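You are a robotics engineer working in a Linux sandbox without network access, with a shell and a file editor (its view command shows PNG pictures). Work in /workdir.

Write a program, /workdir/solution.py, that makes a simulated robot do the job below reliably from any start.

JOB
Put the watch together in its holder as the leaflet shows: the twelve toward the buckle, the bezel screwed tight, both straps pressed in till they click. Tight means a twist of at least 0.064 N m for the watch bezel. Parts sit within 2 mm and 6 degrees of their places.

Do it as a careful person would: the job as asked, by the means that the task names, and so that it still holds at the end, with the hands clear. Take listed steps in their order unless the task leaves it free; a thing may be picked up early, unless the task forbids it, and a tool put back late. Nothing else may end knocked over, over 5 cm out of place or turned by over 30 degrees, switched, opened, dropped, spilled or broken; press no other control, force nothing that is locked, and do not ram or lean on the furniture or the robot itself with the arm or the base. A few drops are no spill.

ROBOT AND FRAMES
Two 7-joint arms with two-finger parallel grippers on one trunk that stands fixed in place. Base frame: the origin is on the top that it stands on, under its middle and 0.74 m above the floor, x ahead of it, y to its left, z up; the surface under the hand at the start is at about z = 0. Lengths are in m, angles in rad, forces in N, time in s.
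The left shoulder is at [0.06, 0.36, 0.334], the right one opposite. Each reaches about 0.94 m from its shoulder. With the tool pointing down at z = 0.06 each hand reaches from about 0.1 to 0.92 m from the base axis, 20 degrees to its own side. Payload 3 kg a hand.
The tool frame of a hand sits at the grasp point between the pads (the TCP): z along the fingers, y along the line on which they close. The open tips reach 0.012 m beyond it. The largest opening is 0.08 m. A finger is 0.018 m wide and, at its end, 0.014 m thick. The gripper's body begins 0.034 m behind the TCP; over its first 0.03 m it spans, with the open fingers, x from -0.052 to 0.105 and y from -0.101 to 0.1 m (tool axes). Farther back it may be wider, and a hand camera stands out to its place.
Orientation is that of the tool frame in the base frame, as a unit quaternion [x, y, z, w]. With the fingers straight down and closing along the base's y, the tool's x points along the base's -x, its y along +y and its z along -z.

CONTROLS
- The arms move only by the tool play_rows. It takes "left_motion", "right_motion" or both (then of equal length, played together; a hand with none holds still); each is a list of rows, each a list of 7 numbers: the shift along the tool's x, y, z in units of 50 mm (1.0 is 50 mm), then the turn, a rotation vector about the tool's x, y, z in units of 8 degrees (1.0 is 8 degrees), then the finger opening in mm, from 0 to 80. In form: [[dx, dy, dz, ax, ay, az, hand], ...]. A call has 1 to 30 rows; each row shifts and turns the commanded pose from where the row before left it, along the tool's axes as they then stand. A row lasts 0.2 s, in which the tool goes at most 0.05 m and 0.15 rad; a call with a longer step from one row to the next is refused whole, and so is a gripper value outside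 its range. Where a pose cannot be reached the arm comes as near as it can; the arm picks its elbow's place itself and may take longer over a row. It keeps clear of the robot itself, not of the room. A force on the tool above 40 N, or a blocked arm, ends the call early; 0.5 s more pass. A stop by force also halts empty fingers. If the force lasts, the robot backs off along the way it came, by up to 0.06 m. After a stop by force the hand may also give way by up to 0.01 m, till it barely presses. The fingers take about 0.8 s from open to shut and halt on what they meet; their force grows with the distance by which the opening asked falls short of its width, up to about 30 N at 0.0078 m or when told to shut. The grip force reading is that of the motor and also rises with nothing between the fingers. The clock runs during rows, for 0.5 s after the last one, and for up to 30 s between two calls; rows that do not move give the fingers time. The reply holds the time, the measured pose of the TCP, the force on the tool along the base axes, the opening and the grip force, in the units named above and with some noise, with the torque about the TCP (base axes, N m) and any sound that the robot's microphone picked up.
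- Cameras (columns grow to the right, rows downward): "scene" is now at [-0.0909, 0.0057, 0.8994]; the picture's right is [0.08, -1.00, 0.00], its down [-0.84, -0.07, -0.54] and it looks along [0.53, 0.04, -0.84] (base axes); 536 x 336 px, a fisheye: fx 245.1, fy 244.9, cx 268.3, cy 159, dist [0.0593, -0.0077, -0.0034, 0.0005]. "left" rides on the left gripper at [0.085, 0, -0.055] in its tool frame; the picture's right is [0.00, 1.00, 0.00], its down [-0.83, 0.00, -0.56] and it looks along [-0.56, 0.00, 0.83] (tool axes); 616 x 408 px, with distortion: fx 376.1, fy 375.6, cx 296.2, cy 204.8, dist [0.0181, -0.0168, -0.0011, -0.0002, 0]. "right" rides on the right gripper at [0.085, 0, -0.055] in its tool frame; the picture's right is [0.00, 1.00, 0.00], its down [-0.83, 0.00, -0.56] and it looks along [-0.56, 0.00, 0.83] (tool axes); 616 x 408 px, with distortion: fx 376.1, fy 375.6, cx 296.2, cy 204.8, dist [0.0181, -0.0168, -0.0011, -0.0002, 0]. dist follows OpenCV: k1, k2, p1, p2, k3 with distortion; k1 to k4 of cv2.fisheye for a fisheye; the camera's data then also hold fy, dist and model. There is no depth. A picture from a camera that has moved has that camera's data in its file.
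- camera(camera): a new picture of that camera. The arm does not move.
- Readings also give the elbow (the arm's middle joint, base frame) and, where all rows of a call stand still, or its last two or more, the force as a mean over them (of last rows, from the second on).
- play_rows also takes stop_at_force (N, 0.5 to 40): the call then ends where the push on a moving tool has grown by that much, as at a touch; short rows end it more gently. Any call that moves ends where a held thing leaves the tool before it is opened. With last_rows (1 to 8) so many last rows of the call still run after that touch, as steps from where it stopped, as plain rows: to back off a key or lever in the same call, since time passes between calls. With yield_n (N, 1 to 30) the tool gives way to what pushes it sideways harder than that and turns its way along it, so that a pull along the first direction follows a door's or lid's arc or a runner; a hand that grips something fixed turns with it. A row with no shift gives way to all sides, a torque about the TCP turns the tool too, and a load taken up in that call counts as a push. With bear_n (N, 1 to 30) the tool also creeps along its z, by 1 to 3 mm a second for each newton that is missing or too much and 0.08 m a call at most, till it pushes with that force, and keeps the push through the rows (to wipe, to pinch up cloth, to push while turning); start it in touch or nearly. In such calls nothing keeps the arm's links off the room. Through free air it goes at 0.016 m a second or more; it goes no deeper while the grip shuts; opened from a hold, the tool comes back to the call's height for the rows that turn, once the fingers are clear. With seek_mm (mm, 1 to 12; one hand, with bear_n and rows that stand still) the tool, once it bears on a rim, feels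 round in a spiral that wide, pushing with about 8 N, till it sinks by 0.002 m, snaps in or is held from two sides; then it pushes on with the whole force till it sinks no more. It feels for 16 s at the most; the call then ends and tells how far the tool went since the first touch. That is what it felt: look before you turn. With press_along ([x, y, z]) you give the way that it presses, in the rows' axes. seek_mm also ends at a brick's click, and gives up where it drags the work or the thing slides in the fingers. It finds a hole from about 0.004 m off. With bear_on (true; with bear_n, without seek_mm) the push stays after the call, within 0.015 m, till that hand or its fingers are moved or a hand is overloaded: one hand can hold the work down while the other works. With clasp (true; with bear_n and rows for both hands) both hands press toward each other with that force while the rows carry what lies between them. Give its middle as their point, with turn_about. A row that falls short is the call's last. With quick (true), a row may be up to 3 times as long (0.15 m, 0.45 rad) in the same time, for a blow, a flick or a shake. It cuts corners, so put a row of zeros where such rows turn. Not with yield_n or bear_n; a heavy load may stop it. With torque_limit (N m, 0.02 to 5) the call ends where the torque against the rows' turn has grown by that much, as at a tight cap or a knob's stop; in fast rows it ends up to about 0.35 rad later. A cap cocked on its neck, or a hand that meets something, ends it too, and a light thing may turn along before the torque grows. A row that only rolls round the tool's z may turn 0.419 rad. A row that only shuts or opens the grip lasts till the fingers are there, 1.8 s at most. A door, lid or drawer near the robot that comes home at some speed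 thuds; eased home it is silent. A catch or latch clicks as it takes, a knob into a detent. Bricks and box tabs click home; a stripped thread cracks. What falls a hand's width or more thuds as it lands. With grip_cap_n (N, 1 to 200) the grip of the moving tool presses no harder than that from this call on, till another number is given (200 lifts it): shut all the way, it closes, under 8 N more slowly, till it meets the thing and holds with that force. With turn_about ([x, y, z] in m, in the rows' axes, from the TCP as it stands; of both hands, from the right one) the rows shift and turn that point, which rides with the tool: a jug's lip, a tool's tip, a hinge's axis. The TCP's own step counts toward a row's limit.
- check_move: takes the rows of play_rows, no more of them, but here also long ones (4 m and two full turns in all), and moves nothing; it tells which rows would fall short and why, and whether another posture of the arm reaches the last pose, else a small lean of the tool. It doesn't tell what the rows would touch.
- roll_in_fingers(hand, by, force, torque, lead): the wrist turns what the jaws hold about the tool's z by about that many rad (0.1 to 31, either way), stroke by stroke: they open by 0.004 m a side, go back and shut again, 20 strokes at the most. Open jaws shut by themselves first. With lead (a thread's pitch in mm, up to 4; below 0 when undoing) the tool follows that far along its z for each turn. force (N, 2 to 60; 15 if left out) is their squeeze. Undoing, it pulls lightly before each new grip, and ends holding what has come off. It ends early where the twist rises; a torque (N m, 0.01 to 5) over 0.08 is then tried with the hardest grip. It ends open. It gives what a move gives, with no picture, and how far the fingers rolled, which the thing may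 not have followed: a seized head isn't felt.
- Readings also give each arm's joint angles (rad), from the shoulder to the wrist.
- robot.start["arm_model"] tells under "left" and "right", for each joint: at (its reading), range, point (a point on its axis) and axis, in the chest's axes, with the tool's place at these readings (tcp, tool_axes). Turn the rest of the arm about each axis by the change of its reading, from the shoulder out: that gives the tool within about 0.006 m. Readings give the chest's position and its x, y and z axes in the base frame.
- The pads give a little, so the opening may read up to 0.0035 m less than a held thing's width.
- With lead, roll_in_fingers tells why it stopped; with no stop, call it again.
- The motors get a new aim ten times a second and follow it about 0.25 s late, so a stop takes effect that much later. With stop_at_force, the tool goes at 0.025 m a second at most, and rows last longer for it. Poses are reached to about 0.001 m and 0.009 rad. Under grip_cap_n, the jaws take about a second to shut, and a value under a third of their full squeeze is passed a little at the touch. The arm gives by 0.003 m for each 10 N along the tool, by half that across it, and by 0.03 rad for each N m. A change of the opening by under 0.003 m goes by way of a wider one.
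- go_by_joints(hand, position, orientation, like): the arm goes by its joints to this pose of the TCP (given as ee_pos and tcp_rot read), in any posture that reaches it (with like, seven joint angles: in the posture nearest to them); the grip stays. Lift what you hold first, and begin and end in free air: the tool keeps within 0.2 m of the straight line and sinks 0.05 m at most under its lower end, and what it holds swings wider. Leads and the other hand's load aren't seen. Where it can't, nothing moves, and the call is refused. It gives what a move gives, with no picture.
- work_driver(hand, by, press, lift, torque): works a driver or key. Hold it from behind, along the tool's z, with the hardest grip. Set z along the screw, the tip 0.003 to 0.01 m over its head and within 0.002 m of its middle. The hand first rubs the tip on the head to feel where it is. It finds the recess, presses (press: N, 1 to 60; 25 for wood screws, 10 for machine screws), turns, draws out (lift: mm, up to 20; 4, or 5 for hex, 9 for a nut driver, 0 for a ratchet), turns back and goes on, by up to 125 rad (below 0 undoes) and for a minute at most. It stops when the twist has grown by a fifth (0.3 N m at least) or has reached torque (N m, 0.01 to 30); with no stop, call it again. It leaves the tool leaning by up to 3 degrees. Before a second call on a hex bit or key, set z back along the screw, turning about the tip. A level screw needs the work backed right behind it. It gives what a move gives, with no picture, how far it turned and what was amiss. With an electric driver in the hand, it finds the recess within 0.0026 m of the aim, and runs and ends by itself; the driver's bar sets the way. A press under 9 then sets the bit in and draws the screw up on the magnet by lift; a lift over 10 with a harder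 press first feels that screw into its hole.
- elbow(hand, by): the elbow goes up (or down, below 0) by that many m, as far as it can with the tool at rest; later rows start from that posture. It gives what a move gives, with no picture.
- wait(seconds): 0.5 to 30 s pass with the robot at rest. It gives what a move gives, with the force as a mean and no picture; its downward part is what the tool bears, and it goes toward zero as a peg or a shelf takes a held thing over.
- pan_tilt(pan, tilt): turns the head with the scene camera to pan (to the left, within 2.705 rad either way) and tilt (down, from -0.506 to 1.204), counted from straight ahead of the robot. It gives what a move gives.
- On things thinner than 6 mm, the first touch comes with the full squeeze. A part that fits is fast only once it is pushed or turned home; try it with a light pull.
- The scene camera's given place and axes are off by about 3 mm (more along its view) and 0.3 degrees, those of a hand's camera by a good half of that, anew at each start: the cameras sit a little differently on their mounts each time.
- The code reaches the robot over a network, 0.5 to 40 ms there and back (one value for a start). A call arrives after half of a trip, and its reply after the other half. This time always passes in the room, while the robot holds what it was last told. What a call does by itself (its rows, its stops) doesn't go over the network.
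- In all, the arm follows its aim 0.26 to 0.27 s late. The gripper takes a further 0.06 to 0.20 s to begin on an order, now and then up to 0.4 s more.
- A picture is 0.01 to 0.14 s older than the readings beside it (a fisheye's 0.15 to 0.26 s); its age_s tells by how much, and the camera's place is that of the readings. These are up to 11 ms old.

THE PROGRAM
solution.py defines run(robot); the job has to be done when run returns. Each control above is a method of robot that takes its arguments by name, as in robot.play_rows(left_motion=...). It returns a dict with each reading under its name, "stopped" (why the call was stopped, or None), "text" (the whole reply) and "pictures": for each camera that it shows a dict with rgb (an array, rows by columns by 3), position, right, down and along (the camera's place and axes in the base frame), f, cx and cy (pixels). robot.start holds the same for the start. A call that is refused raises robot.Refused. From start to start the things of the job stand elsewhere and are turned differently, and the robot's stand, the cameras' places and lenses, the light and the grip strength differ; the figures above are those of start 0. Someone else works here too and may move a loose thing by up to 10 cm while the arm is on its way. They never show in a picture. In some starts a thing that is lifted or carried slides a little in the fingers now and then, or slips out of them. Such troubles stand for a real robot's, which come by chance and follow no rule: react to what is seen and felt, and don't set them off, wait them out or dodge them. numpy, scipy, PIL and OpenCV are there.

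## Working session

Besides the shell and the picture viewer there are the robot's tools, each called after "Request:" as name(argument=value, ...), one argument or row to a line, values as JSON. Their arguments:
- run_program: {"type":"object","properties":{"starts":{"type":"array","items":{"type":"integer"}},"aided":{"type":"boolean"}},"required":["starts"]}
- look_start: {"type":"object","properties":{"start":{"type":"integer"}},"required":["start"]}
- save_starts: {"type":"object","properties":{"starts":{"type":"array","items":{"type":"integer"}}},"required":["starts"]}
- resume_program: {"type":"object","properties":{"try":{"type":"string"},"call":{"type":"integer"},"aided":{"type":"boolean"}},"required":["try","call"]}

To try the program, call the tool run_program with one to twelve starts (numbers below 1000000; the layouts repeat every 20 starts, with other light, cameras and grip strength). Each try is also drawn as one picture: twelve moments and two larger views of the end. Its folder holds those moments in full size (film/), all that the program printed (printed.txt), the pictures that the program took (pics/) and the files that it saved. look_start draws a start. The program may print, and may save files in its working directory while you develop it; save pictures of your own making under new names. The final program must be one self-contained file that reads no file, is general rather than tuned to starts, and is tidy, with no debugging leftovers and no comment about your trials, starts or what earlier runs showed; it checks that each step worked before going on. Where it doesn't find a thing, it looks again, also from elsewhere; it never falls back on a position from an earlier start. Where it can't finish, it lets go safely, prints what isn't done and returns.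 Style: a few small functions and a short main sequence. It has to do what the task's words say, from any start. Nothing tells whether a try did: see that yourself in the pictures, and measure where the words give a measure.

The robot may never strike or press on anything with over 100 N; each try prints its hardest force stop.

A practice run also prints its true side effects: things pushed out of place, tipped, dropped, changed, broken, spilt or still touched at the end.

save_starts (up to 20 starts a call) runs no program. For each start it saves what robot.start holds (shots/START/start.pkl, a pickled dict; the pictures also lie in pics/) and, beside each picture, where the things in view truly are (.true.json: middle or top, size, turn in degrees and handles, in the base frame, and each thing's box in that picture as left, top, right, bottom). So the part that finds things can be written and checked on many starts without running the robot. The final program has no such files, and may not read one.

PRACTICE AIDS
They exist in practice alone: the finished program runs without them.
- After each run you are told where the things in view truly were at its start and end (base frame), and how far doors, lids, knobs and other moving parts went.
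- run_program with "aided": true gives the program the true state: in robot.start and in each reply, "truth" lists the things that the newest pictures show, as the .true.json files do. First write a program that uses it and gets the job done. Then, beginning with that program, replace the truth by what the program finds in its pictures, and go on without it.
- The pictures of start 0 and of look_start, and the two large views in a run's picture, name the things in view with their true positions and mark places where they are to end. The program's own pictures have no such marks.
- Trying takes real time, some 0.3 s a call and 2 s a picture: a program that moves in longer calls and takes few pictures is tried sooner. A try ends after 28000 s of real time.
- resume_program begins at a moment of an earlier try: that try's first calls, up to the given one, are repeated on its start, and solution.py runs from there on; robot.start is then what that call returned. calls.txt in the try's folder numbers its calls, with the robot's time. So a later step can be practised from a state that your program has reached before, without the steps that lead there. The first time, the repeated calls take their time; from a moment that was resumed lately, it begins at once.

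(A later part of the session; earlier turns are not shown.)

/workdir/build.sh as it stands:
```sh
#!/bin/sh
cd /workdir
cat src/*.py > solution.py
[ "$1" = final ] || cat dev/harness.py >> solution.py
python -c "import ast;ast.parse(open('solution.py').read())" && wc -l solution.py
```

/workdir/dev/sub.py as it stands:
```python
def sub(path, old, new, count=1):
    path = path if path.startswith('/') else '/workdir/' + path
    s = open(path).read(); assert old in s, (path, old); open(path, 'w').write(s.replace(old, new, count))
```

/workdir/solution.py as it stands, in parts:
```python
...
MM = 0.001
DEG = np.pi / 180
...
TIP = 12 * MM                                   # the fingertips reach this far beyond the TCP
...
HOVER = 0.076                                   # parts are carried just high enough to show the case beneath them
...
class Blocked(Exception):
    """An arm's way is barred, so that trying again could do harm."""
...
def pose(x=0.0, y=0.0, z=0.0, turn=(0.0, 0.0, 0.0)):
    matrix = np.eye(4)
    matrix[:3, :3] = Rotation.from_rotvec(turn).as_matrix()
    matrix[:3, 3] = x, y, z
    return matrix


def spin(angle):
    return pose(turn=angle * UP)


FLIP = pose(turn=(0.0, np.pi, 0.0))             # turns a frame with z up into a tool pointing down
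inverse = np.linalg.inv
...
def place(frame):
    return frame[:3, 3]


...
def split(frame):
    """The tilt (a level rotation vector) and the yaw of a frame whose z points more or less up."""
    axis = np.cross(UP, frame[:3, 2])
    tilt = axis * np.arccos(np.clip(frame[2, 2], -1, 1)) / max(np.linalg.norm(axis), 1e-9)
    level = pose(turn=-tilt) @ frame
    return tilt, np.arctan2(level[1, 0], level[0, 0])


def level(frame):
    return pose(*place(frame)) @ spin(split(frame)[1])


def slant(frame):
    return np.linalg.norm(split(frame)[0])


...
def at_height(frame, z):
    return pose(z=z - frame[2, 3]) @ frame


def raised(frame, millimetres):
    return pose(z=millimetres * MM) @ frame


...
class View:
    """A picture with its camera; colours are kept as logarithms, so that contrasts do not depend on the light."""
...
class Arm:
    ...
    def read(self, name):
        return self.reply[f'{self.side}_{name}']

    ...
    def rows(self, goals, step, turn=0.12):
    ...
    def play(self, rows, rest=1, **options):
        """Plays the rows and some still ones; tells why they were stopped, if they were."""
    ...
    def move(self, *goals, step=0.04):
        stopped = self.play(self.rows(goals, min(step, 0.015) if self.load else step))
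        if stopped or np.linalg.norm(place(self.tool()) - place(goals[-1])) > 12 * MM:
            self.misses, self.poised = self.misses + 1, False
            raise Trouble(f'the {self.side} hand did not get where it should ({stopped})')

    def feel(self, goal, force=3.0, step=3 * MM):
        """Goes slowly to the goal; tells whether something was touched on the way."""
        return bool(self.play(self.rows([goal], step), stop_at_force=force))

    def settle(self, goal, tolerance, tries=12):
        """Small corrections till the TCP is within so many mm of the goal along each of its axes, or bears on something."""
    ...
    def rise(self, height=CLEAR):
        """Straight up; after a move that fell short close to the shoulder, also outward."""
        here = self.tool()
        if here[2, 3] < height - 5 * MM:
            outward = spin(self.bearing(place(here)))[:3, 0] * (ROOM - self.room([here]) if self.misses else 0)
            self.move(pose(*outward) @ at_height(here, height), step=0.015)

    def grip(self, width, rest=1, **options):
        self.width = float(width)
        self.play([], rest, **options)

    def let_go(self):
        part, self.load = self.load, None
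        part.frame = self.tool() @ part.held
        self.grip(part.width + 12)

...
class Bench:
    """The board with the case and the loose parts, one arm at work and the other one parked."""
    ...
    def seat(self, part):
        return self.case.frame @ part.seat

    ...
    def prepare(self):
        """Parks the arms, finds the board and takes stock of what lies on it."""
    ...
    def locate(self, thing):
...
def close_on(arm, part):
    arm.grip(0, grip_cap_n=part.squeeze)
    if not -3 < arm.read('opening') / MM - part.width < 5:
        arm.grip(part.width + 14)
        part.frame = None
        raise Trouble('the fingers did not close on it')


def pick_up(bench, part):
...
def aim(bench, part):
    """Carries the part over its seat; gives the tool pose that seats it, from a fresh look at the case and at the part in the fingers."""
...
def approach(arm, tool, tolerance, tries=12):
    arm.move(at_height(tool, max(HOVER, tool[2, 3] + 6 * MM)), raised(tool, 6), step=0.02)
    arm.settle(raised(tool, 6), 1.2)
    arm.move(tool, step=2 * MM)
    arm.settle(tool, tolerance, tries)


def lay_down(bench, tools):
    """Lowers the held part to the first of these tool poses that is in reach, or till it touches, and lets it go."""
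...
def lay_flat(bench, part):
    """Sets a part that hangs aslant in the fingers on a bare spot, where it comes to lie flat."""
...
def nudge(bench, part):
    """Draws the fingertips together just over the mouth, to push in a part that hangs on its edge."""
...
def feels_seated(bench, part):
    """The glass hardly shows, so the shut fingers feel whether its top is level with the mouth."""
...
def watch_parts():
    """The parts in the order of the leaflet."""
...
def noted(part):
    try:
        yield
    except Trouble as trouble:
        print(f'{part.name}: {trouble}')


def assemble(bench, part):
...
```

```bash
cd /workdir; cat > dev/exp_land.py <<'E'

# ======== experiment: land the bezel again and again in different ways, and see whether the glass jumps
_play, _T0 = Arm.play, _time.time()
def _play2(self, rows, rest=1, **options):
    if _time.time() - _T0 > 2000: raise Blocked('experiment timed out')
    return _play(self, rows, rest, **options)
Arm.play = _play2
def _run(robot):
    parts = watch_parts(); bench = Bench(robot, parts); bench.prepare()
    glass, part = parts[3:5]
    try:
        for p in parts[:4]: assemble(bench, p)
        bench.present = part
        for k in range(27):
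            way = 'ABD'[k % 3]
            if not bench.arm.load:
                bench.locate(part); pick_up(bench, part)
            arm, tool = bench.arm, aim(bench, part)
            approach(arm, raised(tool, 7), (0.4, 0.4, 1.0), tries=25)
            g0 = _ST['truth_now']['watch glass'].copy(); touch = None
            if way == 'A': arm.play([], rest=10, bear_n=4)
            if way == 'B':
                touch = arm.feel(raised(tool, -1), force=2, step=0.6 * MM), round((arm.tool()[2, 3] - tool[2, 3]) / MM, 1), _ST['truth_now']['watch glass'][4]
                arm.play([], rest=5, bear_n=3)
            if way == 'D':
                touch = arm.feel(raised(tool, 3.3), force=2, step=0.6 * MM), round((arm.tool()[2, 3] - tool[2, 3]) / MM, 1), _ST['truth_now']['watch glass'][4]
            h = (arm.tool()[2, 3] - tool[2, 3]) / MM; force = arm.read('force')
            if way == 'D': arm.let_go()
            g, b = _ST['truth_now']['watch glass'], _ST['truth_now']['watch bezel']
            hop = g[4] >= 2 or g[2] >= 41
            print('LAND', way, 'HOP' if hop else 'ok ', f'h={h:.1f}', touch, 'glass', g - g0, 'bezel', b, force, flush=True)
            if way == 'D':
                close_on(arm, part); arm.load = part
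            part.held = inverse(arm.tool()) @ raised(bench.seat(part), 2)
            if arm.feel(raised(arm.tool(), 10), force=4, step=1.5 * MM):
                print('  caught', flush=True)
                arm.play(arm.rows([arm.tool() @ spin(-40 * DEG)], step=MM))
                print('  again', arm.feel(raised(arm.tool(), 10), force=4, step=1.5 * MM))
            g = _ST['truth_now']['watch glass']
            if g[4] >= 2 or g[2] >= 41:
                print('  after lift', g)
                lay_down(bench, [level(bench.case.frame @ part.home) @ inverse(part.held)])
                bench.arm.rise(HOVER)
                for _ in range(3):
                    ok = feels_seated(bench, glass); print('  feels', ok, _ST['truth_now']['watch glass'])
                    if ok: break
                    nudge(bench, glass)
    except (Trouble, Blocked, robot.Refused) as e: print('Stopped', e)
E
./build.sh; cat dev/exp_land.py >> solution.py
```

```text
1209 solution.py
```

Request:
run_program(
  starts=[222,219,201,205],
  aided=true,
)

```text
start 222: the program ran to its end; ended at 291 s after 247 calls; force stops 0; side effects: none; picture: runs/063_start222/film.png
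truly, at the start (base frame, m): watch movement middle [0.303, 0.1, 0.026], turned -115.0 degrees; watch bezel middle [0.243, -0.168, 0.027], turned -90.0 degrees; buckle strap middle [0.367, -0.113, 0.024], turned -90.0 degrees; long watch strap middle [0.367, 0.111, 0.023], turned -90.0 degrees; watch leaflet middle [0.54, 0.043, 0.133], turned -91.0 degrees; purple display cloth middle [0.487, -0.548, 0.034]; cloth basket middle [0.423, -0.5, 0.04], turned -90.0 degrees; pink polishing cloth middle [0.341, -0.484, 0.04]
truly, at the end (base frame, m): watch movement middle [0.243, -0.168, 0.028], turned -90.0 degrees; dial rim middle [0.243, -0.168, 0.032], turned -92.0 degrees; watch glass middle [0.243, -0.17, 0.035], turned -90.0 degrees; watch bezel middle [0.243, -0.168, 0.036], turned -90.0 degrees; buckle strap middle [0.367, -0.113, 0.024], turned -90.0 degrees; open watch case middle [0.241, -0.168, 0.029], turned -90.0 degrees; watch board middle [0.288, 0.0, 0.018], turned -90.0 degrees; watch leaflet middle [0.54, 0.043, 0.133], turned -91.0 degrees
LAND A HOP h=1.9 None glass [ 1. -4.  1.  0.  5.] bezel [238.  -1.  42. -90.   0.] [-0.1, 0.3, 4.8]
  after lift [238.  -3.  49. -90.   5.]
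Stopped the case is not in sight
calls 247 robot s 291 real s 362

start 219: the program ran to its end; ended at 167 s after 143 calls; force stops 0; side effects: none; picture: runs/063_start219/film.png
truly, at the start (base frame, m): watch movement middle [0.253, 0.1, 0.026], turned -115.0 degrees; watch bezel middle [0.193, -0.168, 0.027], turned -90.0 degrees; buckle strap middle [0.317, -0.113, 0.024], turned -90.0 degrees; long watch strap middle [0.317, 0.111, 0.023], turned -90.0 degrees; watch leaflet middle [0.501, -0.048, 0.133], turned -98.0 degrees; watch board middle [0.238, 0.0, 0.018], turned -90.0 degrees; open watch case middle [0.186, 0.0, 0.035], turned -90.0 degrees; cloth basket middle [0.373, -0.5, 0.04], turned -90.0 degrees; pink polishing cloth middle [0.291, -0.484, 0.04]
truly, at the end (base frame, m): watch bezel middle [0.187, -0.086, 0.024], turned -98.0 degrees; watch board middle [0.238, 0.0, 0.018], turned -90.0 degrees; watch leaflet middle [0.501, -0.048, 0.133], turned -98.0 degrees
Stopped it slipped out of the fingers
calls 143 robot s 167 real s 215

start 201: the program ran to its end; ended at 278 s after 227 calls; force stops 0; side effects: none; picture: runs/063_start201/film.png
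truly, at the start (base frame, m): watch movement middle [0.303, 0.1, 0.026], turned -115.0 degrees; watch bezel middle [0.243, -0.168, 0.027], turned -90.0 degrees; buckle strap middle [0.367, -0.113, 0.024], turned -90.0 degrees; long watch strap middle [0.367, 0.111, 0.023], turned -90.0 degrees; watch leaflet middle [0.527, -0.091, 0.133], turned -89.0 degrees; cloth basket middle [0.423, -0.5, 0.04], turned -90.0 degrees; purple display cloth middle [0.487, -0.548, 0.034]; pink polishing cloth middle [0.341, -0.484, 0.04]
truly, at the end (base frame, m): watch movement middle [0.244, -0.167, 0.028], turned -88.0 degrees; dial rim middle [0.244, -0.167, 0.032], turned -90.0 degrees; watch glass middle [0.244, -0.167, 0.034], turned -91.0 degrees; watch bezel middle [0.244, -0.167, 0.036], turned -90.0 degrees; buckle strap middle [0.367, -0.113, 0.024], turned -90.0 degrees; long watch strap middle [0.367, 0.111, 0.023], turned -90.0 degrees; open watch case middle [0.242, -0.167, 0.029], turned -90.0 degrees; watch board middle [0.288, 0.0, 0.018], turned -90.0 degrees; watch leaflet middle [0.527, -0.091, 0.133], turned -89.0 degrees; pink polishing cloth middle [0.341, -0.484, 0.04]; cloth basket middle [0.423, -0.5, 0.04], turned -90.0 degrees; yellow dusting cloth middle [0.353, -0.583, 0.045]; purple display cloth middle [0.487, -0.548, 0.034]
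LAND A ok  h=1.7 None glass [ 0.  0.  0. -1.  0.] bezel [238.  -1.  42. -90.   0.] [-0.6, 1.4, 3.2]
  after lift [238.   0.  48. -91.   0.]
Stopped the case is not in sight
calls 227 robot s 278 real s 346

start 205: the program ran to its end; ended at 325 s after 269 calls; force stops 0; side effects: none; picture: runs/063_start205/film.png
truly, at the start (base frame, m): watch movement middle [0.203, 0.15, 0.026], turned -115.0 degrees; watch bezel middle [0.143, -0.118, 0.027], turned -90.0 degrees; buckle strap middle [0.267, -0.063, 0.024], turned -90.0 degrees; long watch strap middle [0.267, 0.161, 0.023], turned -90.0 degrees; watch leaflet middle [0.451, 0.04, 0.133], turned -99.0 degrees; watch board middle [0.188, 0.05, 0.018], turned -90.0 degrees; open watch case middle [0.136, 0.05, 0.035], turned -90.0 degrees
truly, at the end (base frame, m): watch movement middle [0.143, -0.119, 0.028], turned -90.0 degrees; dial rim middle [0.144, -0.119, 0.032], turned -89.0 degrees; watch glass middle [0.143, -0.119, 0.034], turned -88.0 degrees; watch bezel middle [0.143, -0.119, 0.036], turned -90.0 degrees; buckle strap middle [0.267, -0.063, 0.024], turned -90.0 degrees; long watch strap middle [0.267, 0.161, 0.023], turned -90.0 degrees; open watch case middle [0.141, -0.119, 0.029], turned -90.0 degrees; watch board middle [0.188, 0.05, 0.018], turned -90.0 degrees; watch leaflet middle [0.451, 0.04, 0.133], turned -99.0 degrees
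LAND A ok  h=1.8 None glass [ 0. -1.  0.  2.  0.] bezel [138.  50.  42. -90.   0.] [-0.7, 0.5, 4.3]
  after lift [138.  50.  49. -88.   0.]
Stopped the case is not in sight
calls 269 robot s 325 real s 398
```

```bash
cd /workdir; cat > dev/exp_land.py <<'E'

# ======== experiment: land the bezel again and again in different ways, and see whether the glass jumps
_play, _T0 = Arm.play, _time.time()
def _play2(self, rows, rest=1, **options):
    if _time.time() - _T0 > 1500: raise Blocked('experiment timed out')
    return _play(self, rows, rest, **options)
Arm.play = _play2
def _land(bench, part, glass, way):
    T = _ST['truth_now']
    if not bench.arm.load:
        bench.locate(part); pick_up(bench, part)
        if slant(part.frame) > 8 * DEG: return lay_flat(bench, part)
    arm = bench.arm
    part.held = part.held @ spin(split(inverse(part.held) @ FLIP)[1] + split(bench.seat(part))[1] - arm.sign * 90 * DEG)
    tool = aim(bench, part)
    approach(arm, raised(tool, 7), (0.4, 0.4, 1.0), tries=25)
    g0 = T['watch glass'].copy(); touch = None
    if way == 'A': arm.play([], rest=10, bear_n=4)
    if way == 'B':
        touch = arm.feel(raised(tool, -1), force=2, step=0.6 * MM), round((arm.tool()[2, 3] - tool[2, 3]) / MM, 1), T['watch glass'][4]
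        arm.play([], rest=5, bear_n=3)
    if way == 'D':
        touch = arm.feel(raised(tool, 3.3), force=2, step=0.6 * MM), round((arm.tool()[2, 3] - tool[2, 3]) / MM, 1), T['watch glass'][4]
    h = (arm.tool()[2, 3] - tool[2, 3]) / MM; force = arm.read('force')
    if way == 'D': arm.let_go()
    g, b = T['watch glass'], T['watch bezel']
    hop = g[4] >= 2 or g[2] >= 41
    print('LAND', way, 'HOP' if hop else 'ok ', f'h={h:.1f}', *(touch or ()), 'glass', g - g0, 'bezel', b, force, flush=True)
    if way == 'D':
        close_on(arm, part); arm.load = part
    part.held = inverse(arm.tool()) @ raised(bench.seat(part), 2)
    for turn in range(3):
        arm.play(arm.rows([arm.tool() @ spin(-40 * DEG)], step=MM))
        arm.feel(raised(arm.tool(), 3), force=4, step=1.5 * MM)
        if T['watch movement'][2] < 35.5 and T['open watch case'][2] < 36.5: break
        arm.feel(raised(arm.tool(), -3), force=3, step=1.5 * MM)
    else: raise Blocked('does not come off')
    if turn: print('  came off after', turn + 1)
    arm.feel(raised(arm.tool(), 8), force=4, step=1.5 * MM)
    g = T['watch glass']
    if g[4] >= 2 or g[2] >= 41:
        print('  after lift', g)
        lay_down(bench, [level(bench.case.frame @ part.home) @ spin(a * DEG) @ inverse(part.held) for a in (0, 45, -45)])
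        bench.arm.rise(HOVER)
        for _ in range(3):
            ok = feels_seated(bench, glass); print('  feels', ok, T['watch glass'])
            if ok and T['watch glass'][4] < 2: break
            nudge(bench, glass)
def _run(robot):
    parts = watch_parts(); bench = Bench(robot, parts); bench.prepare()
    glass, part = parts[3:5]
    try:
        for p in parts[:4]: assemble(bench, p)
        bench.present = part
        for k in range(30):
            with noted(part): _land(bench, part, glass, WAYS[k % len(WAYS)])
    except (Trouble, Blocked, robot.Refused) as e: print('Stopped', e)
E
./build.sh; echo "WAYS='BDA'" >> solution.py; cat dev/exp_land.py >> solution.py
```

```text
1209 solution.py
```

Request:
run_program(
  starts=[222,216,201,205],
  aided=true,
)

```text
start 222: the program ran to its end; ended at 220 s after 189 calls; force stops 0; side effects: wa bezel is still touched; picture: runs/064_start222/film.png
truly, at the start (base frame, m): watch movement middle [0.303, 0.1, 0.026], turned -115.0 degrees; watch bezel middle [0.243, -0.168, 0.027], turned -90.0 degrees; buckle strap middle [0.367, -0.113, 0.024], turned -90.0 degrees; long watch strap middle [0.367, 0.111, 0.023], turned -90.0 degrees; watch leaflet middle [0.54, 0.043, 0.133], turned -91.0 degrees; purple display cloth middle [0.487, -0.548, 0.034]; cloth basket middle [0.423, -0.5, 0.04], turned -90.0 degrees; pink polishing cloth middle [0.341, -0.484, 0.04]
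truly, at the end (base frame, m): watch movement middle [0.242, -0.008, 0.034], turned -90.0 degrees; dial rim middle [0.243, -0.008, 0.038], turned -91.0 degrees; watch glass middle [0.242, -0.009, 0.04], turned -88.0 degrees; watch bezel middle [0.242, -0.008, 0.042], turned -124.0 degrees; buckle strap middle [0.372, -0.119, 0.024], turned -90.0 degrees; open watch case middle [0.24, -0.008, 0.035], turned -89.0 degrees; watch board middle [0.292, -0.007, 0.018], turned -89.0 degrees; watch leaflet middle [0.54, 0.043, 0.133], turned -91.0 degrees
LAND B ok  h=2.2 True 2.4 0.0 glass [-1. -1.  0.  1.  0.] bezel [238.   0.  42. -91.   0.] [0.4, -0.1, 2.5]
LAND D ok  h=3.4 False 3.4 0.0 glass [ 0.  1.  0.  0.  0.] bezel [ 238.   -1.   42. -125.    0.] [-0.9, 0.1, -0.6]
Stopped does not come off
calls 189 robot s 220 real s 276

start 216: the program ran to its end; ended at 204 s after 170 calls; force stops 0; side effects: wa bezel is still touched; picture: runs/064_start216/film.png
truly, at the start (base frame, m): watch movement middle [0.303, 0.1, 0.026], turned -115.0 degrees; watch bezel middle [0.243, -0.168, 0.027], turned -90.0 degrees; buckle strap middle [0.367, -0.113, 0.024], turned -90.0 degrees; long watch strap middle [0.367, 0.111, 0.023], turned -90.0 degrees; watch leaflet middle [0.543, -0.1, 0.133], turned -83.0 degrees; watch board middle [0.288, 0.0, 0.018], turned -90.0 degrees; open watch case middle [0.236, 0.0, 0.035], turned -90.0 degrees
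truly, at the end (base frame, m): watch movement middle [0.238, 0.0, 0.035], turned -90.0 degrees; dial rim middle [0.238, 0.0, 0.039], turned -90.0 degrees; watch glass middle [0.238, 0.0, 0.041], turned -90.0 degrees; watch bezel middle [0.238, 0.0, 0.043], turned -125.0 degrees; buckle strap middle [0.367, -0.113, 0.024], turned -90.0 degrees; open watch case middle [0.236, 0.0, 0.036], turned -89.0 degrees; watch board middle [0.288, 0.0, 0.018], turned -90.0 degrees; watch leaflet middle [0.543, -0.1, 0.133], turned -83.0 degrees
LAND B ok  h=1.1 True 1.4 0.0 glass [ 0.  0.  0.  0.  0.] bezel [238.   0.  42. -90.   0.] [-0.6, -0.3, 3.3]
LAND D ok  h=3.0 False 3.0 0.0 glass [ 0.  1.  0.  0.  0.] bezel [ 238.    0.   42. -125.    0.] [0.0, 0.5, 1.2]
Stopped does not come off
calls 170 robot s 204 real s 262

start 201: the program ran to its end; ended at 660 s after 443 calls; force stops 0; side effects: wa bezel is still touched; picture: runs/064_start201/film.png
truly, at the start (base frame, m): watch movement middle [0.303, 0.1, 0.026], turned -115.0 degrees; watch bezel middle [0.243, -0.168, 0.027], turned -90.0 degrees; buckle strap middle [0.367, -0.113, 0.024], turned -90.0 degrees; long watch strap middle [0.367, 0.111, 0.023], turned -90.0 degrees; watch leaflet middle [0.527, -0.091, 0.133], turned -89.0 degrees; cloth basket middle [0.423, -0.5, 0.04], turned -90.0 degrees; purple display cloth middle [0.487, -0.548, 0.034]; pink polishing cloth middle [0.341, -0.484, 0.04]
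truly, at the end (base frame, m): watch movement middle [0.259, 0.06, 0.283], turned 141.0 degrees; dial rim middle [0.259, 0.06, 0.287], turned 142.0 degrees; watch glass middle [0.259, 0.06, 0.289], turned 141.0 degrees; watch bezel middle [0.259, 0.06, 0.291], turned 146.0 degrees; buckle strap middle [0.367, -0.113, 0.024], turned -90.0 degrees; long watch strap middle [0.367, 0.111, 0.023], turned -90.0 degrees; open watch case middle [0.26, 0.062, 0.283], turned 143.0 degrees; watch board middle [0.288, 0.0, 0.018], turned -90.0 degrees; watch leaflet middle [0.527, -0.091, 0.133], turned -89.0 degrees
LAND B ok  h=2.0 True 2.0 0.0 glass [ 2.  0.  0.  0.  0.] bezel [238.   0.  42. -90.   0.] [-0.7, 0.9, 2.9]
  after lift [238.   0.  42. -91.   2.]
bezel: the case is not in sight
bezel: the case is not in sight
bezel: the left hand did not get where it should (stopped in row 18 (left hand): the arm was blocked (forearm on something outside); the commanded pose is now the measured one)
bezel: the case is not in sight
bezel: the case is not in sight
bezel: the left hand did not get where it should (stopped in row 15 (left hand): the arm was blocked (forearm on something outside); the commanded pose is now the measured one)
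bezel: the case is not in sight
Stopped experiment timed out
calls 443 robot s 660 real s 1512

start 205: the program ran to its end; ended at 208 s after 176 calls; force stops 0; side effects: wa bezel is still touched; picture: runs/064_start205/film.png
truly, at the start (base frame, m): watch movement middle [0.203, 0.15, 0.026], turned -115.0 degrees; watch bezel middle [0.143, -0.118, 0.027], turned -90.0 degrees; buckle strap middle [0.267, -0.063, 0.024], turned -90.0 degrees; long watch strap middle [0.267, 0.161, 0.023], turned -90.0 degrees; watch leaflet middle [0.451, 0.04, 0.133], turned -99.0 degrees; watch board middle [0.188, 0.05, 0.018], turned -90.0 degrees; open watch case middle [0.136, 0.05, 0.035], turned -90.0 degrees
truly, at the end (base frame, m): watch movement middle [0.138, 0.05, 0.035], turned -90.0 degrees; dial rim middle [0.138, 0.05, 0.039], turned -90.0 degrees; watch glass middle [0.138, 0.05, 0.041], turned -89.0 degrees; watch bezel middle [0.138, 0.05, 0.043], turned -86.0 degrees; buckle strap middle [0.267, -0.063, 0.024], turned -90.0 degrees; open watch case middle [0.136, 0.05, 0.036], turned -89.0 degrees; watch board middle [0.188, 0.05, 0.018], turned -90.0 degrees; watch leaflet middle [0.451, 0.04, 0.133], turned -99.0 degrees
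LAND B ok  h=2.5 True 3.8 0.0 glass [ 1. -1.  0.  0.  0.] bezel [138.  50.  42. -90.   0.] [-0.2, -0.4, 2.2]
Stopped does not come off
calls 176 robot s 208 real s 259
```

```bash
cd /workdir; for r in 216 205; do grep -v "CHECK\|settle" runs/064_start$r/log.txt | cut -c1-170 | awk '/> pick_up bezel/{p=1} /last seen/{p=0} p' | grep -v "dial rim\|watch movement" | tail -n +8 | head -70; echo; done
```

```text
[145  166s]         truth watch bezel [238.   0.  64. -90.   0.]
[146  166s]   fit CASE [237.7   0.4  41.    0.    0.  -90.1] q=0.86 moved [-0.4  0.4  0. ] [ 0.  0. -0.] q0=0.81
[146  166s]   fit BEZEL IN HAND q=0.94 moved [ 1.  -0.  -0.6] [ 0.5  0.6 -0. ] q0=0.93
[147  167s]         truth watch bezel [238.   0.  54. -90.   1.]
[148  169s]         truth watch bezel [238.   0.  47. -90.   1.]
[149  171s]     play_rows stopped in row 10 (left hand): TOUCH HEARD None [238.   -0.2  53. ] [-0.2, 0.2, 0.4] [-0.02, -0.01, 0.0] 0.0468 [ 0.9  0.2  0.1  2.7 -0.2  0.2 -
[149  171s]         truth watch bezel [238.   0.  42. -90.   0.]
[149  171s]     feel left 1 calls, err [-0.1 -0.3 -2.4] at [238.   -0.2  53.   -0.1   0.2 -90.5] True
[151  175s]         truth watch bezel [238.   0.  42. -86.   0.]
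[152  176s]         truth watch bezel [238.  -1.  46. -86.   0.]
[152  176s]     feel left 1 calls, err [-0.8 -0.3 -0.7] at [238.3  -1.   55.7  -0.    0.3 -50.1] 
[153  178s]         truth watch bezel [239.  -1.  53. -86.   0.]
[153  178s]     feel left 1 calls, err [-0.1  0.8  0.5] at [239.   -0.6  63.2  -0.    0.3 -50.1] 
[154  179s]         truth watch bezel [239.   0.  66. -86.   0.]
[155  181s]         truth watch bezel [ 238.    0.   65. -126.    0.]
[156  181s]   fit CASE [238.1  -0.1  41.    0.    0.  -89.6] q=0.84 moved [-0.1 -0.1  0. ] [ 0.   0.   0.5] q0=0.82
[156  181s]   fit BEZEL IN HAND q=0.92 moved [ 1.2 -0.2 -1.1] [ 0.   0.8  0. ] q0=0.92
[157  182s]         truth watch bezel [ 237.   -1.   54. -126.    0.]
[158  184s]         truth watch bezel [ 238.    0.   47. -126.    0.]
[159  186s]         truth watch bezel [ 238.    0.   43. -125.    0.]
[159  186s]     feel left 1 calls, err [ 0.2 -0.1  0.3] at [237.9  -0.1  53.7  -0.1   0.2 -89.9] 
[160  188s]     grip 59 0.0594 0.1 [0.0, -0.6, 0.4] [-0.02, 0.0, -0.03] left [ 1.   0.2  0.1  2.7 -0.1  0.2 -0.4]
[161  189s]     grip 0 0.0465 10.8 [0.1, -0.1, 0.5] [0.02, 0.04, 0.01] left [ 1.   0.2  0.1  2.7 -0.1  0.2 -0.4]
[163  193s]         truth watch glass [238.   0.  43. -89.   0.]
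[163  193s]         truth watch bezel [ 238.    0.   45. -125.    0.]
[163  193s]         truth open watch case [236.   0.  38. -89.   0.]
[163  193s]     feel left 1 calls, err [ 0.   0.1  0.1] at [238.    0.1  56.3  -0.1   0.4 -50.1] 
[164  194s]     play_rows stopped in row 4 (left hand): TOUCH HEARD None [ 237.8    0.2   53.5] [1.0, 0.5, -0.2] [0.03, -0.01, 0.0] 0.0466 [ 1.1  0.2  0.   2.7  0.   0.2 
[164  194s]         truth watch glass [238.   0.  40. -89.   0.]
[164  194s]         truth watch bezel [ 238.    0.   42. -125.    0.]
[164  194s]         truth open watch case [236.   0.  35. -89.   0.]
[164  194s]     feel left 1 calls, err [ 0.2 -0.1 -0.2] at [237.8   0.2  53.5  -0.    0.3 -50.2] True
[166  198s]         truth watch glass [238.   0.  42. -89.   0.]
[166  198s]         truth watch bezel [ 238.    0.   44. -125.    0.]
[166  198s]         truth open watch case [236.   0.  37. -89.   0.]
[166  198s]     feel left 1 calls, err [ 0.1  0.1  1.2] at [237.5   0.2  55.2  -0.1   0.2 -10.3] 
[167  199s]         truth watch glass [238.   0.  40. -89.   0.]
[167  199s]         truth watch bezel [ 238.    0.   42. -125.    0.]
[167  199s]         truth open watch case [236.   0.  35. -89.   0.]
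[167  199s]     feel left 1 calls, err [-0.1  0.1 -1.3] at [237.6   0.3  53.5  -0.1   0.2 -10.4] 
[169  203s]         truth watch glass [238.   0.  43. -90.   1.]
[169  203s]         truth watch bezel [ 238.    0.   45. -125.    1.]
[169  203s]         truth open watch case [236.   0.  38. -89.   1.]
[169  203s]     feel left 1 calls, err [ 0.1 -0.   0. ] at [237.6  -0.   56.4   0.2   0.4  29.8] 
[170  204s]         truth watch glass [238.   0.  41. -90.   1.]
[170  204s]         truth watch bezel [ 238.    0.   43. -125.    1.]
[170  204s]         truth open watch case [236.   0.  36. -89.   1.]
[170  204s]     feel left 1 calls, err [-0.4 -0.  -0.6] at [ 238.     0.2   54.     0.2    0.4   29.7] 

[161  187s]         truth watch bezel [138.  49.  63. -90.   0.]
[162  187s]   fit CASE [137.6  50.2  40.7   0.    0.  -90.3] q=0.89 moved [-0.6  0.3  0. ] [ 0.   0.  -0.3] q0=0.84
[162  187s]   fit BEZEL IN HAND q=0.93 moved [ 0.7 -0.1 -0.2] [ 0.3  0.9 -0. ] q0=0.87
[163  188s]         truth watch bezel [139.  50.  53. -90.   1.]
[164  190s]         truth watch bezel [139.  50.  48. -90.   0.]
[166  193s]     play_rows stopped in row 7 (left hand): TOUCH HEARD None [ 138.8   49.2   55.2] [-1.3, 0.3, -0.8] [-0.01, 0.04, 0.0] 0.047 [ 1.1  0.1  0.2  2.9 -0.2  0.1 
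[166  193s]         truth watch bezel [139.  50.  44. -90.   0.]
[166  193s]     feel left 1 calls, err [-0.3  0.3 -4.8] at [138.8  49.2  55.2   0.3   0.6 -89.8] True
[167  195s]         truth watch bezel [138.  50.  42. -90.   0.]
[168  196s]         truth watch bezel [138.  50.  42. -86.   0.]
[169  198s]         truth watch glass [138.  50.  43. -88.   0.]
[169  198s]         truth watch bezel [138.  50.  45. -86.   0.]
[169  198s]         truth open watch case [136.  50.  38. -89.   0.]
[169  198s]     feel left 1 calls, err [ 0.4  0.2  0.3] at [138.3  49.8  55.1   0.2   0.9 -50.3] 
[170  199s]     play_rows stopped in row 2 (left hand): TOUCH HEARD None [ 138.4   49.7   54.5] [-0.5, 0.5, -2.1] [0.01, 0.02, -0.04] 0.0465 [ 1.2  0.1  0.1  2.9  0.   0.
[170  199s]     feel left 1 calls, err [-0.1 -0.  -2.4] at [138.4  49.7  54.5   0.2   0.9 -50.3] True
[171  201s]         truth watch glass [138.  49.  41. -88.   0.]
[171  201s]         truth watch bezel [138.  50.  43. -86.   0.]
[171  201s]         truth open watch case [136.  50.  36. -89.   0.]
[172  202s]         truth watch glass [138.  50.  44. -88.   3.]
[172  202s]         truth watch bezel [138.  51.  46. -86.   3.]
[172  202s]         truth open watch case [136.  51.  38. -89.   3.]
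[172  202s]     feel left 1 calls, err [ 0.6  0.9 -0.1] at [138.6  50.6  57.9   0.1   0.7 -10.3] 
[173  204s]         truth watch glass [138.  49.  41. -88.   2.]
[173  204s]         truth watch bezel [138.  49.  43. -86.   2.]
[173  204s]         truth open watch case [136.  49.  36. -89.   2.]
[173  204s]     feel left 1 calls, err [-0.2 -1.3 -0.4] at [138.6  49.3  55.3   0.1   0.7 -10.3] 
[175  207s]         truth watch glass [137.  49.  44. -89.   3.]
[175  207s]         truth watch bezel [137.  50.  45. -86.   3.]
[175  207s]         truth open watch case [136.  50.  38. -89.   3.]
[175  207s]     feel left 1 calls, err [ 0.6  0.4 -0.1] at [ 137.5   49.8   57.9    0.1    0.9   29.9] 
[176  208s]         truth watch glass [138.  50.  41. -89.   1.]
[176  208s]         truth watch bezel [138.  50.  43. -86.   1.]
[176  208s]         truth open watch case [136.  50.  36. -89.   1.]
[176  208s]     feel left 1 calls, err [-0.9  0.3 -0.4] at [ 138.1   50.5   55.3    0.1    0.9   29.9] 
```

```bash
cd /workdir/dev; python - <<'E'
from sub import sub
sub('dev/exp_land.py','''        arm.play(arm.rows([arm.tool() @ spin(-40 * DEG)], step=MM))
        arm.feel(raised(arm.tool(), 3), force=4, step=1.5 * MM)
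        if T['watch movement'][2] < 35.5 and T['open watch case'][2] < 36.5: break
        arm.feel(raised(arm.tool(), -3), force=3, step=1.5 * MM)
''','''        arm.play(arm.rows([arm.tool() @ spin(-15 * DEG), raised(arm.tool(), 5) @ spin(-45 * DEG)], step=MM))
        if T['watch bezel'][2] - T['watch movement'][2] > 9.5 and T['watch movement'][2] < 35.5: break
        arm.feel(raised(arm.tool(), -6), force=3, step=1.5 * MM)
''')
sub('dev/exp_land.py','''        print('  after lift', g)
''','''        print('  after lift', g, T['watch movement'])
        if T['watch movement'][2] > 36: raise Blocked('carried off')
''')
sub('dev/exp_land.py','_T0 > 1500','_T0 > 1000')
E
cd ..; ./build.sh; echo "WAYS='DBA'" >> solution.py; cat dev/exp_land.py >> solution.py
```

```text
1209 solution.py
```

Request:
run_program(
  starts=[222,216,201,205],
  aided=true,
)

```text
start 222: the program ran to its end; ended at 492 s after 356 calls; force stops 0; side effects: wa bezel is still touched; picture: runs/065_start222/film.png
truly, at the start (base frame, m): watch movement middle [0.303, 0.1, 0.026], turned -115.0 degrees; watch bezel middle [0.243, -0.168, 0.027], turned -90.0 degrees; buckle strap middle [0.367, -0.113, 0.024], turned -90.0 degrees; long watch strap middle [0.367, 0.111, 0.023], turned -90.0 degrees; watch leaflet middle [0.54, 0.043, 0.133], turned -91.0 degrees; purple display cloth middle [0.487, -0.548, 0.034]; cloth basket middle [0.423, -0.5, 0.04], turned -90.0 degrees; pink polishing cloth middle [0.341, -0.484, 0.04]
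truly, at the end (base frame, m): watch movement middle [0.348, 0.061, 0.231], turned 153.0 degrees; dial rim middle [0.348, 0.061, 0.235], turned 152.0 degrees; watch glass middle [0.348, 0.06, 0.237], turned 152.0 degrees; watch bezel middle [0.349, 0.061, 0.239], turned 157.0 degrees; buckle strap middle [0.367, -0.113, 0.024], turned -90.0 degrees; long watch strap middle [0.367, 0.111, 0.023], turned -90.0 degrees; open watch case middle [0.35, 0.062, 0.232], turned 153.0 degrees; watch leaflet middle [0.54, 0.043, 0.133], turned -91.0 degrees; watch board middle [0.288, 0.0, 0.018], turned -90.0 degrees
LAND D ok  h=2.3 False 2.3 0.0 glass [ 0.  1.  0.  0.  0.] bezel [238.   0.  42. -90.   0.] [-0.8, -0.2, -1.3]
bezel: it slipped out of the fingers
bezel: the case is not in sight
bezel: the case is not in sight
bezel: the left hand did not get where it should (stopped in row 18 (left hand): the arm was blocked (forearm on something outside); the commanded pose is now the measured one)
bezel: the case is not in sight
bezel: the case is not in sight
Stopped experiment timed out
calls 356 robot s 492 real s 1003

start 216: the program ran to its end; ended at 462 s after 328 calls; force stops 0; side effects: wa bezel is still touched; picture: runs/065_start216/film.png
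truly, at the start (base frame, m): watch movement middle [0.303, 0.1, 0.026], turned -115.0 degrees; watch bezel middle [0.243, -0.168, 0.027], turned -90.0 degrees; buckle strap middle [0.367, -0.113, 0.024], turned -90.0 degrees; long watch strap middle [0.367, 0.111, 0.023], turned -90.0 degrees; watch leaflet middle [0.543, -0.1, 0.133], turned -83.0 degrees; watch board middle [0.288, 0.0, 0.018], turned -90.0 degrees; open watch case middle [0.236, 0.0, 0.035], turned -90.0 degrees
truly, at the end (base frame, m): watch movement middle [0.237, 0.0, 0.057], turned -106.0 degrees; dial rim middle [0.237, 0.0, 0.061], turned -108.0 degrees; watch glass middle [0.237, -0.001, 0.063], turned -106.0 degrees; watch bezel middle [0.237, 0.0, 0.065], turned -103.0 degrees; buckle strap middle [0.374, -0.105, 0.024], turned -91.0 degrees; open watch case middle [0.236, 0.0, 0.058], turned -105.0 degrees; watch board middle [0.299, 0.01, 0.018], turned -91.0 degrees; watch leaflet middle [0.543, -0.1, 0.133], turned -83.0 degrees
LAND D ok  h=3.4 False 3.4 0.0 glass [ 0. -1.  0.  0.  0.] bezel [238.  -1.  42. -89.   0.] [-0.2, 0.4, -0.1]
bezel: it slipped out of the fingers
bezel: the case is not in sight
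bezel: the case is not in sight
bezel: the case is not in sight
bezel: the left hand did not get where it should (stopped in row 17 (left hand): the arm was blocked (forearm on something outside); the commanded pose is now the measured one)
bezel: the case is not in sight
Stopped experiment timed out
calls 328 robot s 462 real s 1007

start 201: the program ran to its end; ended at 471 s after 327 calls; force stops 0; side effects: wa bezel is still touched; picture: runs/065_start201/film.png
truly, at the start (base frame, m): watch movement middle [0.303, 0.1, 0.026], turned -115.0 degrees; watch bezel middle [0.243, -0.168, 0.027], turned -90.0 degrees; buckle strap middle [0.367, -0.113, 0.024], turned -90.0 degrees; long watch strap middle [0.367, 0.111, 0.023], turned -90.0 degrees; watch leaflet middle [0.527, -0.091, 0.133], turned -89.0 degrees; cloth basket middle [0.423, -0.5, 0.04], turned -90.0 degrees; purple display cloth middle [0.487, -0.548, 0.034]; pink polishing cloth middle [0.341, -0.484, 0.04]
truly, at the end (base frame, m): watch movement middle [0.348, 0.059, 0.233], turned 143.0 degrees; dial rim middle [0.348, 0.059, 0.237], turned 141.0 degrees; watch glass middle [0.348, 0.059, 0.239], turned 141.0 degrees; watch bezel middle [0.348, 0.059, 0.241], turned 145.0 degrees; buckle strap middle [0.369, -0.111, 0.024], turned -90.0 degrees; long watch strap middle [0.37, 0.113, 0.023], turned -90.0 degrees; open watch case middle [0.35, 0.061, 0.234], turned 142.0 degrees; watch board middle [0.292, 0.002, 0.018], turned -90.0 degrees; watch leaflet middle [0.527, -0.091, 0.133], turned -89.0 degrees
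LAND D ok  h=2.4 False 2.4 1.0 glass [ 1.  0.  0.  1.  0.] bezel [238.   0.  42. -90.   0.] [-1.8, 0.7, -0.9]
bezel: it slipped out of the fingers
bezel: the case is not in sight
bezel: the case is not in sight
bezel: the case is not in sight
bezel: the case is not in sight
bezel: the case is not in sight
Stopped experiment timed out
calls 327 robot s 471 real s 1012

start 205: the program ran to its end; ended at 487 s after 339 calls; force stops 0; side effects: wa bezel is still touched; picture: runs/065_start205/film.png
truly, at the start (base frame, m): watch movement middle [0.203, 0.15, 0.026], turned -115.0 degrees; watch bezel middle [0.143, -0.118, 0.027], turned -90.0 degrees; buckle strap middle [0.267, -0.063, 0.024], turned -90.0 degrees; long watch strap middle [0.267, 0.161, 0.023], turned -90.0 degrees; watch leaflet middle [0.451, 0.04, 0.133], turned -99.0 degrees; watch board middle [0.188, 0.05, 0.018], turned -90.0 degrees; open watch case middle [0.136, 0.05, 0.035], turned -90.0 degrees
truly, at the end (base frame, m): watch movement middle [0.139, 0.051, 0.06], turned -122.0 degrees; dial rim middle [0.138, 0.05, 0.063], turned -123.0 degrees; watch glass middle [0.138, 0.05, 0.066], turned -123.0 degrees; watch bezel middle [0.139, 0.051, 0.067], turned -120.0 degrees; buckle strap middle [0.276, -0.057, 0.024], turned -91.0 degrees; long watch strap middle [0.279, 0.167, 0.023], turned -91.0 degrees; open watch case middle [0.137, 0.052, 0.06], turned -122.0 degrees; watch board middle [0.2, 0.058, 0.018], turned -91.0 degrees; watch leaflet middle [0.451, 0.04, 0.133], turned -99.0 degrees
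LAND D ok  h=4.0 False 4.0 0.0 glass [ 1. -1.  0.  0.  0.] bezel [138.  50.  42. -91.   0.] [0.4, 0.6, -0.5]
bezel: it slipped out of the fingers
bezel: the case is not in sight
bezel: the case is not in sight
bezel: the case is not in sight
bezel: the case is not in sight
bezel: the case is not in sight
Stopped experiment timed out
calls 339 robot s 487 real s 1007
```

```bash
cd /workdir; for r in 222; do grep -v "CHECK\|settle" runs/065_start$r/log.txt | cut -c1-230 | awk '/> pick_up bezel/{p=1} /last seen/{p=0} p' | grep -v "dial rim\|watch movement\|watch glass" | tail -n +10 | head -30; echo; done
```

```text
[155  176s]   fit BEZEL IN HAND q=0.88 moved [ 0.8  0.1  0.1] [ 0.2  0.4 -0. ] q0=0.70
[156  177s]         truth watch bezel [239.  -1.  54. -90.   1.]
[157  179s]         truth watch bezel [238.  -1.  47. -90.   0.]
[158  181s]         truth watch bezel [238.   0.  42. -90.   0.]
[158  181s]     feel left 1 calls, err [ 1.7  0.2  1. ] at [238.4   0.9  53.8  -0.6   0.2 -89.8] 
[159  182s]     grip 59 0.0588 0.1 [-0.1, 0.1, -0.7] [0.0, 0.01, 0.02] left [ 0.9  0.2  0.2  2.7 -0.2  0.2 -0.4]
[160  184s]     grip 0 0.0471 9.4 [0.1, -1.0, 0.3] [0.03, 0.0, 0.01] left [ 0.9  0.2  0.2  2.7 -0.2  0.2 -0.4]
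[161  186s]     play_rows stopped in row 9 (left hand): the held thing left the tool HEARD None [240.1  -0.2  59.6] [-0.2, 0.2, 0.3] [-0.03, 0.0, -0.02] 0.041 [ 1.1  0.2 -0.   2.7  0.   0.2  0.2]
[161  186s]         truth watch bezel [239.   1.  42. -87.   0.]
[162  187s]     grip 59 0.0588 0.1 [0.5, -0.2, 0.2] [0.0, -0.03, 0.02] left [ 1.1  0.2 -0.   2.7  0.   0.2  0.2]
[168  192s]   fit BEZEL [238.8   0.4  37.6  -0.6   0.  -47.7] q=0.84 moved [-1.7  1.9 -6.2] [-0.7 -0.8  0. ] q0=-0.13
[168  192s] > pick_up bezel
[171  193s]   fit BEZEL [238.9   0.4  37.6  -0.6   0.  -47.7] q=0.88 moved [ 0.1 -0.   0. ] [-0.  0.  0.] q0=0.88
[172  196s]     feel left 1 calls, err [ 1.9 -1.7 -0.5] at [236.4   1.4  53.3   0.2   0.  -62.5] 
[177  201s]     grip 0 0.047 10.7 [-0.5, -0.7, 0.0] [0.03, 0.03, -0.04] left [ 1.1  0.2 -0.   2.7  0.   0.2  0. ]
[178  203s]         truth watch bezel [239.   1.  52. -87.   0.]
[178  203s]         truth open watch case [237.   1.  45. -90.   0.]
[178  203s]     feel left 1 calls, err [ 0.   0.1 -0.2] at [238.5   0.6  63.2   0.2   0.  -63. ] 
[179  204s]         truth watch bezel [239.   1.  66. -87.   0.]
[179  204s]         truth open watch case [237.   1.  59. -90.   0.]
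[180  205s]         truth watch bezel [ 239.   -1.   64. -113.    0.]
[180  205s]         truth open watch case [ 237.    0.   57. -117.    0.]
[181  205s]   fit CASE [238.2   2.2  41.1   0.    0.  -90. ] q=0.13 moved [-0.   2.5  0. ] [ 0.   0.   0.1] q0=0.07
[182  206s]         truth watch bezel [ 237.   -1.   79. -113.    0.]
[182  206s]         truth open watch case [ 235.    0.   72. -117.    0.]
[184  208s]         truth watch bezel [ 184.  -22.   80. -114.    1.]
[184  208s]         truth open watch case [ 183.  -21.   73. -117.    1.]
[186  210s]         truth watch bezel [ 286.  -20.   79. -113.    1.]
[186  210s]         truth open watch case [ 284.  -19.   72. -117.    1.]
[187  210s]   fit CASE [238.3  -0.2  40.4   0.    0.  -89.9] q=0.24 moved [ 0.1  0.1 -0.7] [ 0.   0.   0.2] q0=0.22
```

```bash
cd /workdir; cat > dev/exp_land2.py <<'E'

# ======== experiment: one landing of the bezel from a resumed moment
def run(robot):
    rnd = np.random.default_rng()
    Arm.calibrate = lambda self, view: None
    View.__init__ = lambda self, picture: None
    robot.start.setdefault('pictures', {}).setdefault('left', None)
    arm = Arm(robot, 'left', lambda s: None); arm.width = 0.0
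    def T(name):
        t = next((t for t in arm.reply.get('truth') or [] if t['name'] == name), None)
        return t and np.r_[np.array(t['centre']) * 1000, t['yaw'], t['tilt']].round().astype(int).tolist()
    off = np.r_[rnd.uniform(-0.6, 0.6, 2), rnd.uniform(-0.5, 0.5)]; tilt = rnd.uniform(-0.7, 0.7, 2)
    here = arm.tool()
    over = pose(*off * MM) @ here @ pose(z=TIP, turn=np.r_[tilt, 0] * DEG) @ pose(z=-TIP)
    tool = at_height(over, 0.0515 + off[2] * MM)
    arm.move(raised(over, 3)); arm.move(over); arm.settle(over, (0.4, 0.4, 1.0), 6)
    off = (place(arm.tool()) - place(here)) / MM
    way, touch = rnd.choice(list(WAYS)), None
    if way == 'A': arm.play([], rest=10, bear_n=4)
    if way == 'B':
        touch = arm.feel(raised(tool, -1), force=2, step=0.6 * MM), round((arm.tool()[2, 3] - tool[2, 3]) / MM, 1), T('watch glass')
        arm.play([], rest=5, bear_n=3)
    if way == 'D':
        touch = arm.feel(raised(tool, 3.3), force=2, step=0.6 * MM), round((arm.tool()[2, 3] - tool[2, 3]) / MM, 1), T('watch glass')
    h = (arm.tool()[2, 3] - tool[2, 3]) / MM
    arm.grip(59)
    g = T('watch glass')
    print('LAND', way, 'HOP' if g and (g[4] >= 2 or g[2] >= 41) else 'ok', off.round(1), tilt.round(1), f'h={h:.1f}', *(touch or ()), g, T('watch bezel'))
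E
./build.sh final; echo "WAYS='A'" >> solution.py; cat dev/exp_land2.py >> solution.py; sed -n '155,159p' runs/065_start222/calls.txt
```

```text
1132 solution.py
155 175.9 s camera
156 177.2 s play_rows
157 178.7 s play_rows
158 180.8 s play_rows
159 181.8 s play_rows
```

Request:
resume_program(
  try="065_start222",
  call=157,
  aided=true,
)

```text
start 222: the program ran to its end; ended at 190 s after 10 calls; force stops 0; side effects: none; picture: runs/066_start222/film.png
truly, at the start (base frame, m): watch movement middle [0.303, 0.1, 0.026], turned -115.0 degrees; watch bezel middle [0.243, -0.168, 0.027], turned -90.0 degrees; buckle strap middle [0.367, -0.113, 0.024], turned -90.0 degrees; long watch strap middle [0.367, 0.111, 0.023], turned -90.0 degrees; watch leaflet middle [0.54, 0.043, 0.133], turned -91.0 degrees; purple display cloth middle [0.487, -0.548, 0.034]; cloth basket middle [0.423, -0.5, 0.04], turned -90.0 degrees; pink polishing cloth middle [0.341, -0.484, 0.04]
truly, at the end (base frame, m): buckle strap middle [0.367, -0.113, 0.024], turned -90.0 degrees; watch board middle [0.288, 0.0, 0.018], turned -90.0 degrees; watch leaflet middle [0.54, 0.043, 0.133], turned -91.0 degrees
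LAND A ok [ 0.2 -0.3 -1.8] [-0.5 -0. ] h=2.3 None [238, -1, 42, -90, 0]
```

Request:
resume_program(
  try="065_start222",
  call=157,
  aided=true,
)

```text
start 222: the program ran to its end; ended at 187 s after 7 calls; force stops 0; side effects: none; picture: runs/067_start222/film.png
truly, at the start (base frame, m): watch movement middle [0.303, 0.1, 0.026], turned -115.0 degrees; watch bezel middle [0.243, -0.168, 0.027], turned -90.0 degrees; buckle strap middle [0.367, -0.113, 0.024], turned -90.0 degrees; long watch strap middle [0.367, 0.111, 0.023], turned -90.0 degrees; watch leaflet middle [0.54, 0.043, 0.133], turned -91.0 degrees; purple display cloth middle [0.487, -0.548, 0.034]; cloth basket middle [0.423, -0.5, 0.04], turned -90.0 degrees; pink polishing cloth middle [0.341, -0.484, 0.04]
truly, at the end (base frame, m): watch movement middle [0.238, -0.001, 0.034], turned -90.0 degrees; dial rim middle [0.238, 0.0, 0.038], turned -89.0 degrees; watch glass middle [0.238, 0.0, 0.04], turned -89.0 degrees; watch bezel middle [0.238, -0.001, 0.042], turned -90.0 degrees; buckle strap middle [0.367, -0.113, 0.024], turned -90.0 degrees; open watch case middle [0.236, -0.001, 0.035], turned -89.0 degrees; watch board middle [0.288, 0.0, 0.018], turned -90.0 degrees; watch leaflet middle [0.54, 0.043, 0.133], turned -91.0 degrees
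LAND A ok [ 0.2  0.1 -0.4] [ 0.6 -0.6] h=2.5 [238, 0, 40, -89, 0] [238, -1, 42, -90, 0]
```

```bash
cd /workdir; cat > dev/exp_land3.py <<'E'

# ======== experiment: at what height does the thread take the bezel
def run(robot):
    Arm.calibrate = lambda self, view: None
    View.__init__ = lambda self, picture: None
    robot.start.setdefault('pictures', {}).setdefault('left', None)
    arm = Arm(robot, 'left', lambda s: None); arm.width = 0.0
    def T(name):
        t = next((t for t in arm.reply.get('truth') or [] if t['name'] == name), None)
        return t and np.r_[np.array(t['centre']) * 1000, t['yaw'], t['tilt']].round().astype(int).tolist()
    here = arm.tool(); tool = at_height(here, 0.0515)
    for h in np.arange(4.8, 1, -0.35):
        touch = arm.feel(raised(tool, h), force=2, step=0.6 * MM)
        low = (place(arm.tool()) - place(tool)) / MM; a = T('watch bezel'), T('open watch case'), T('watch glass')
        arm.move(raised(tool, 7), step=1.5 * MM)
        print(touch, low.round(1), *a, '| lifted', T('open watch case'), T('watch glass'))
        if (T('open watch case') or [0] * 3)[2] > 36: break
E
./build.sh final; cat dev/exp_land3.py >> solution.py
```

```text
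1132 solution.py
```

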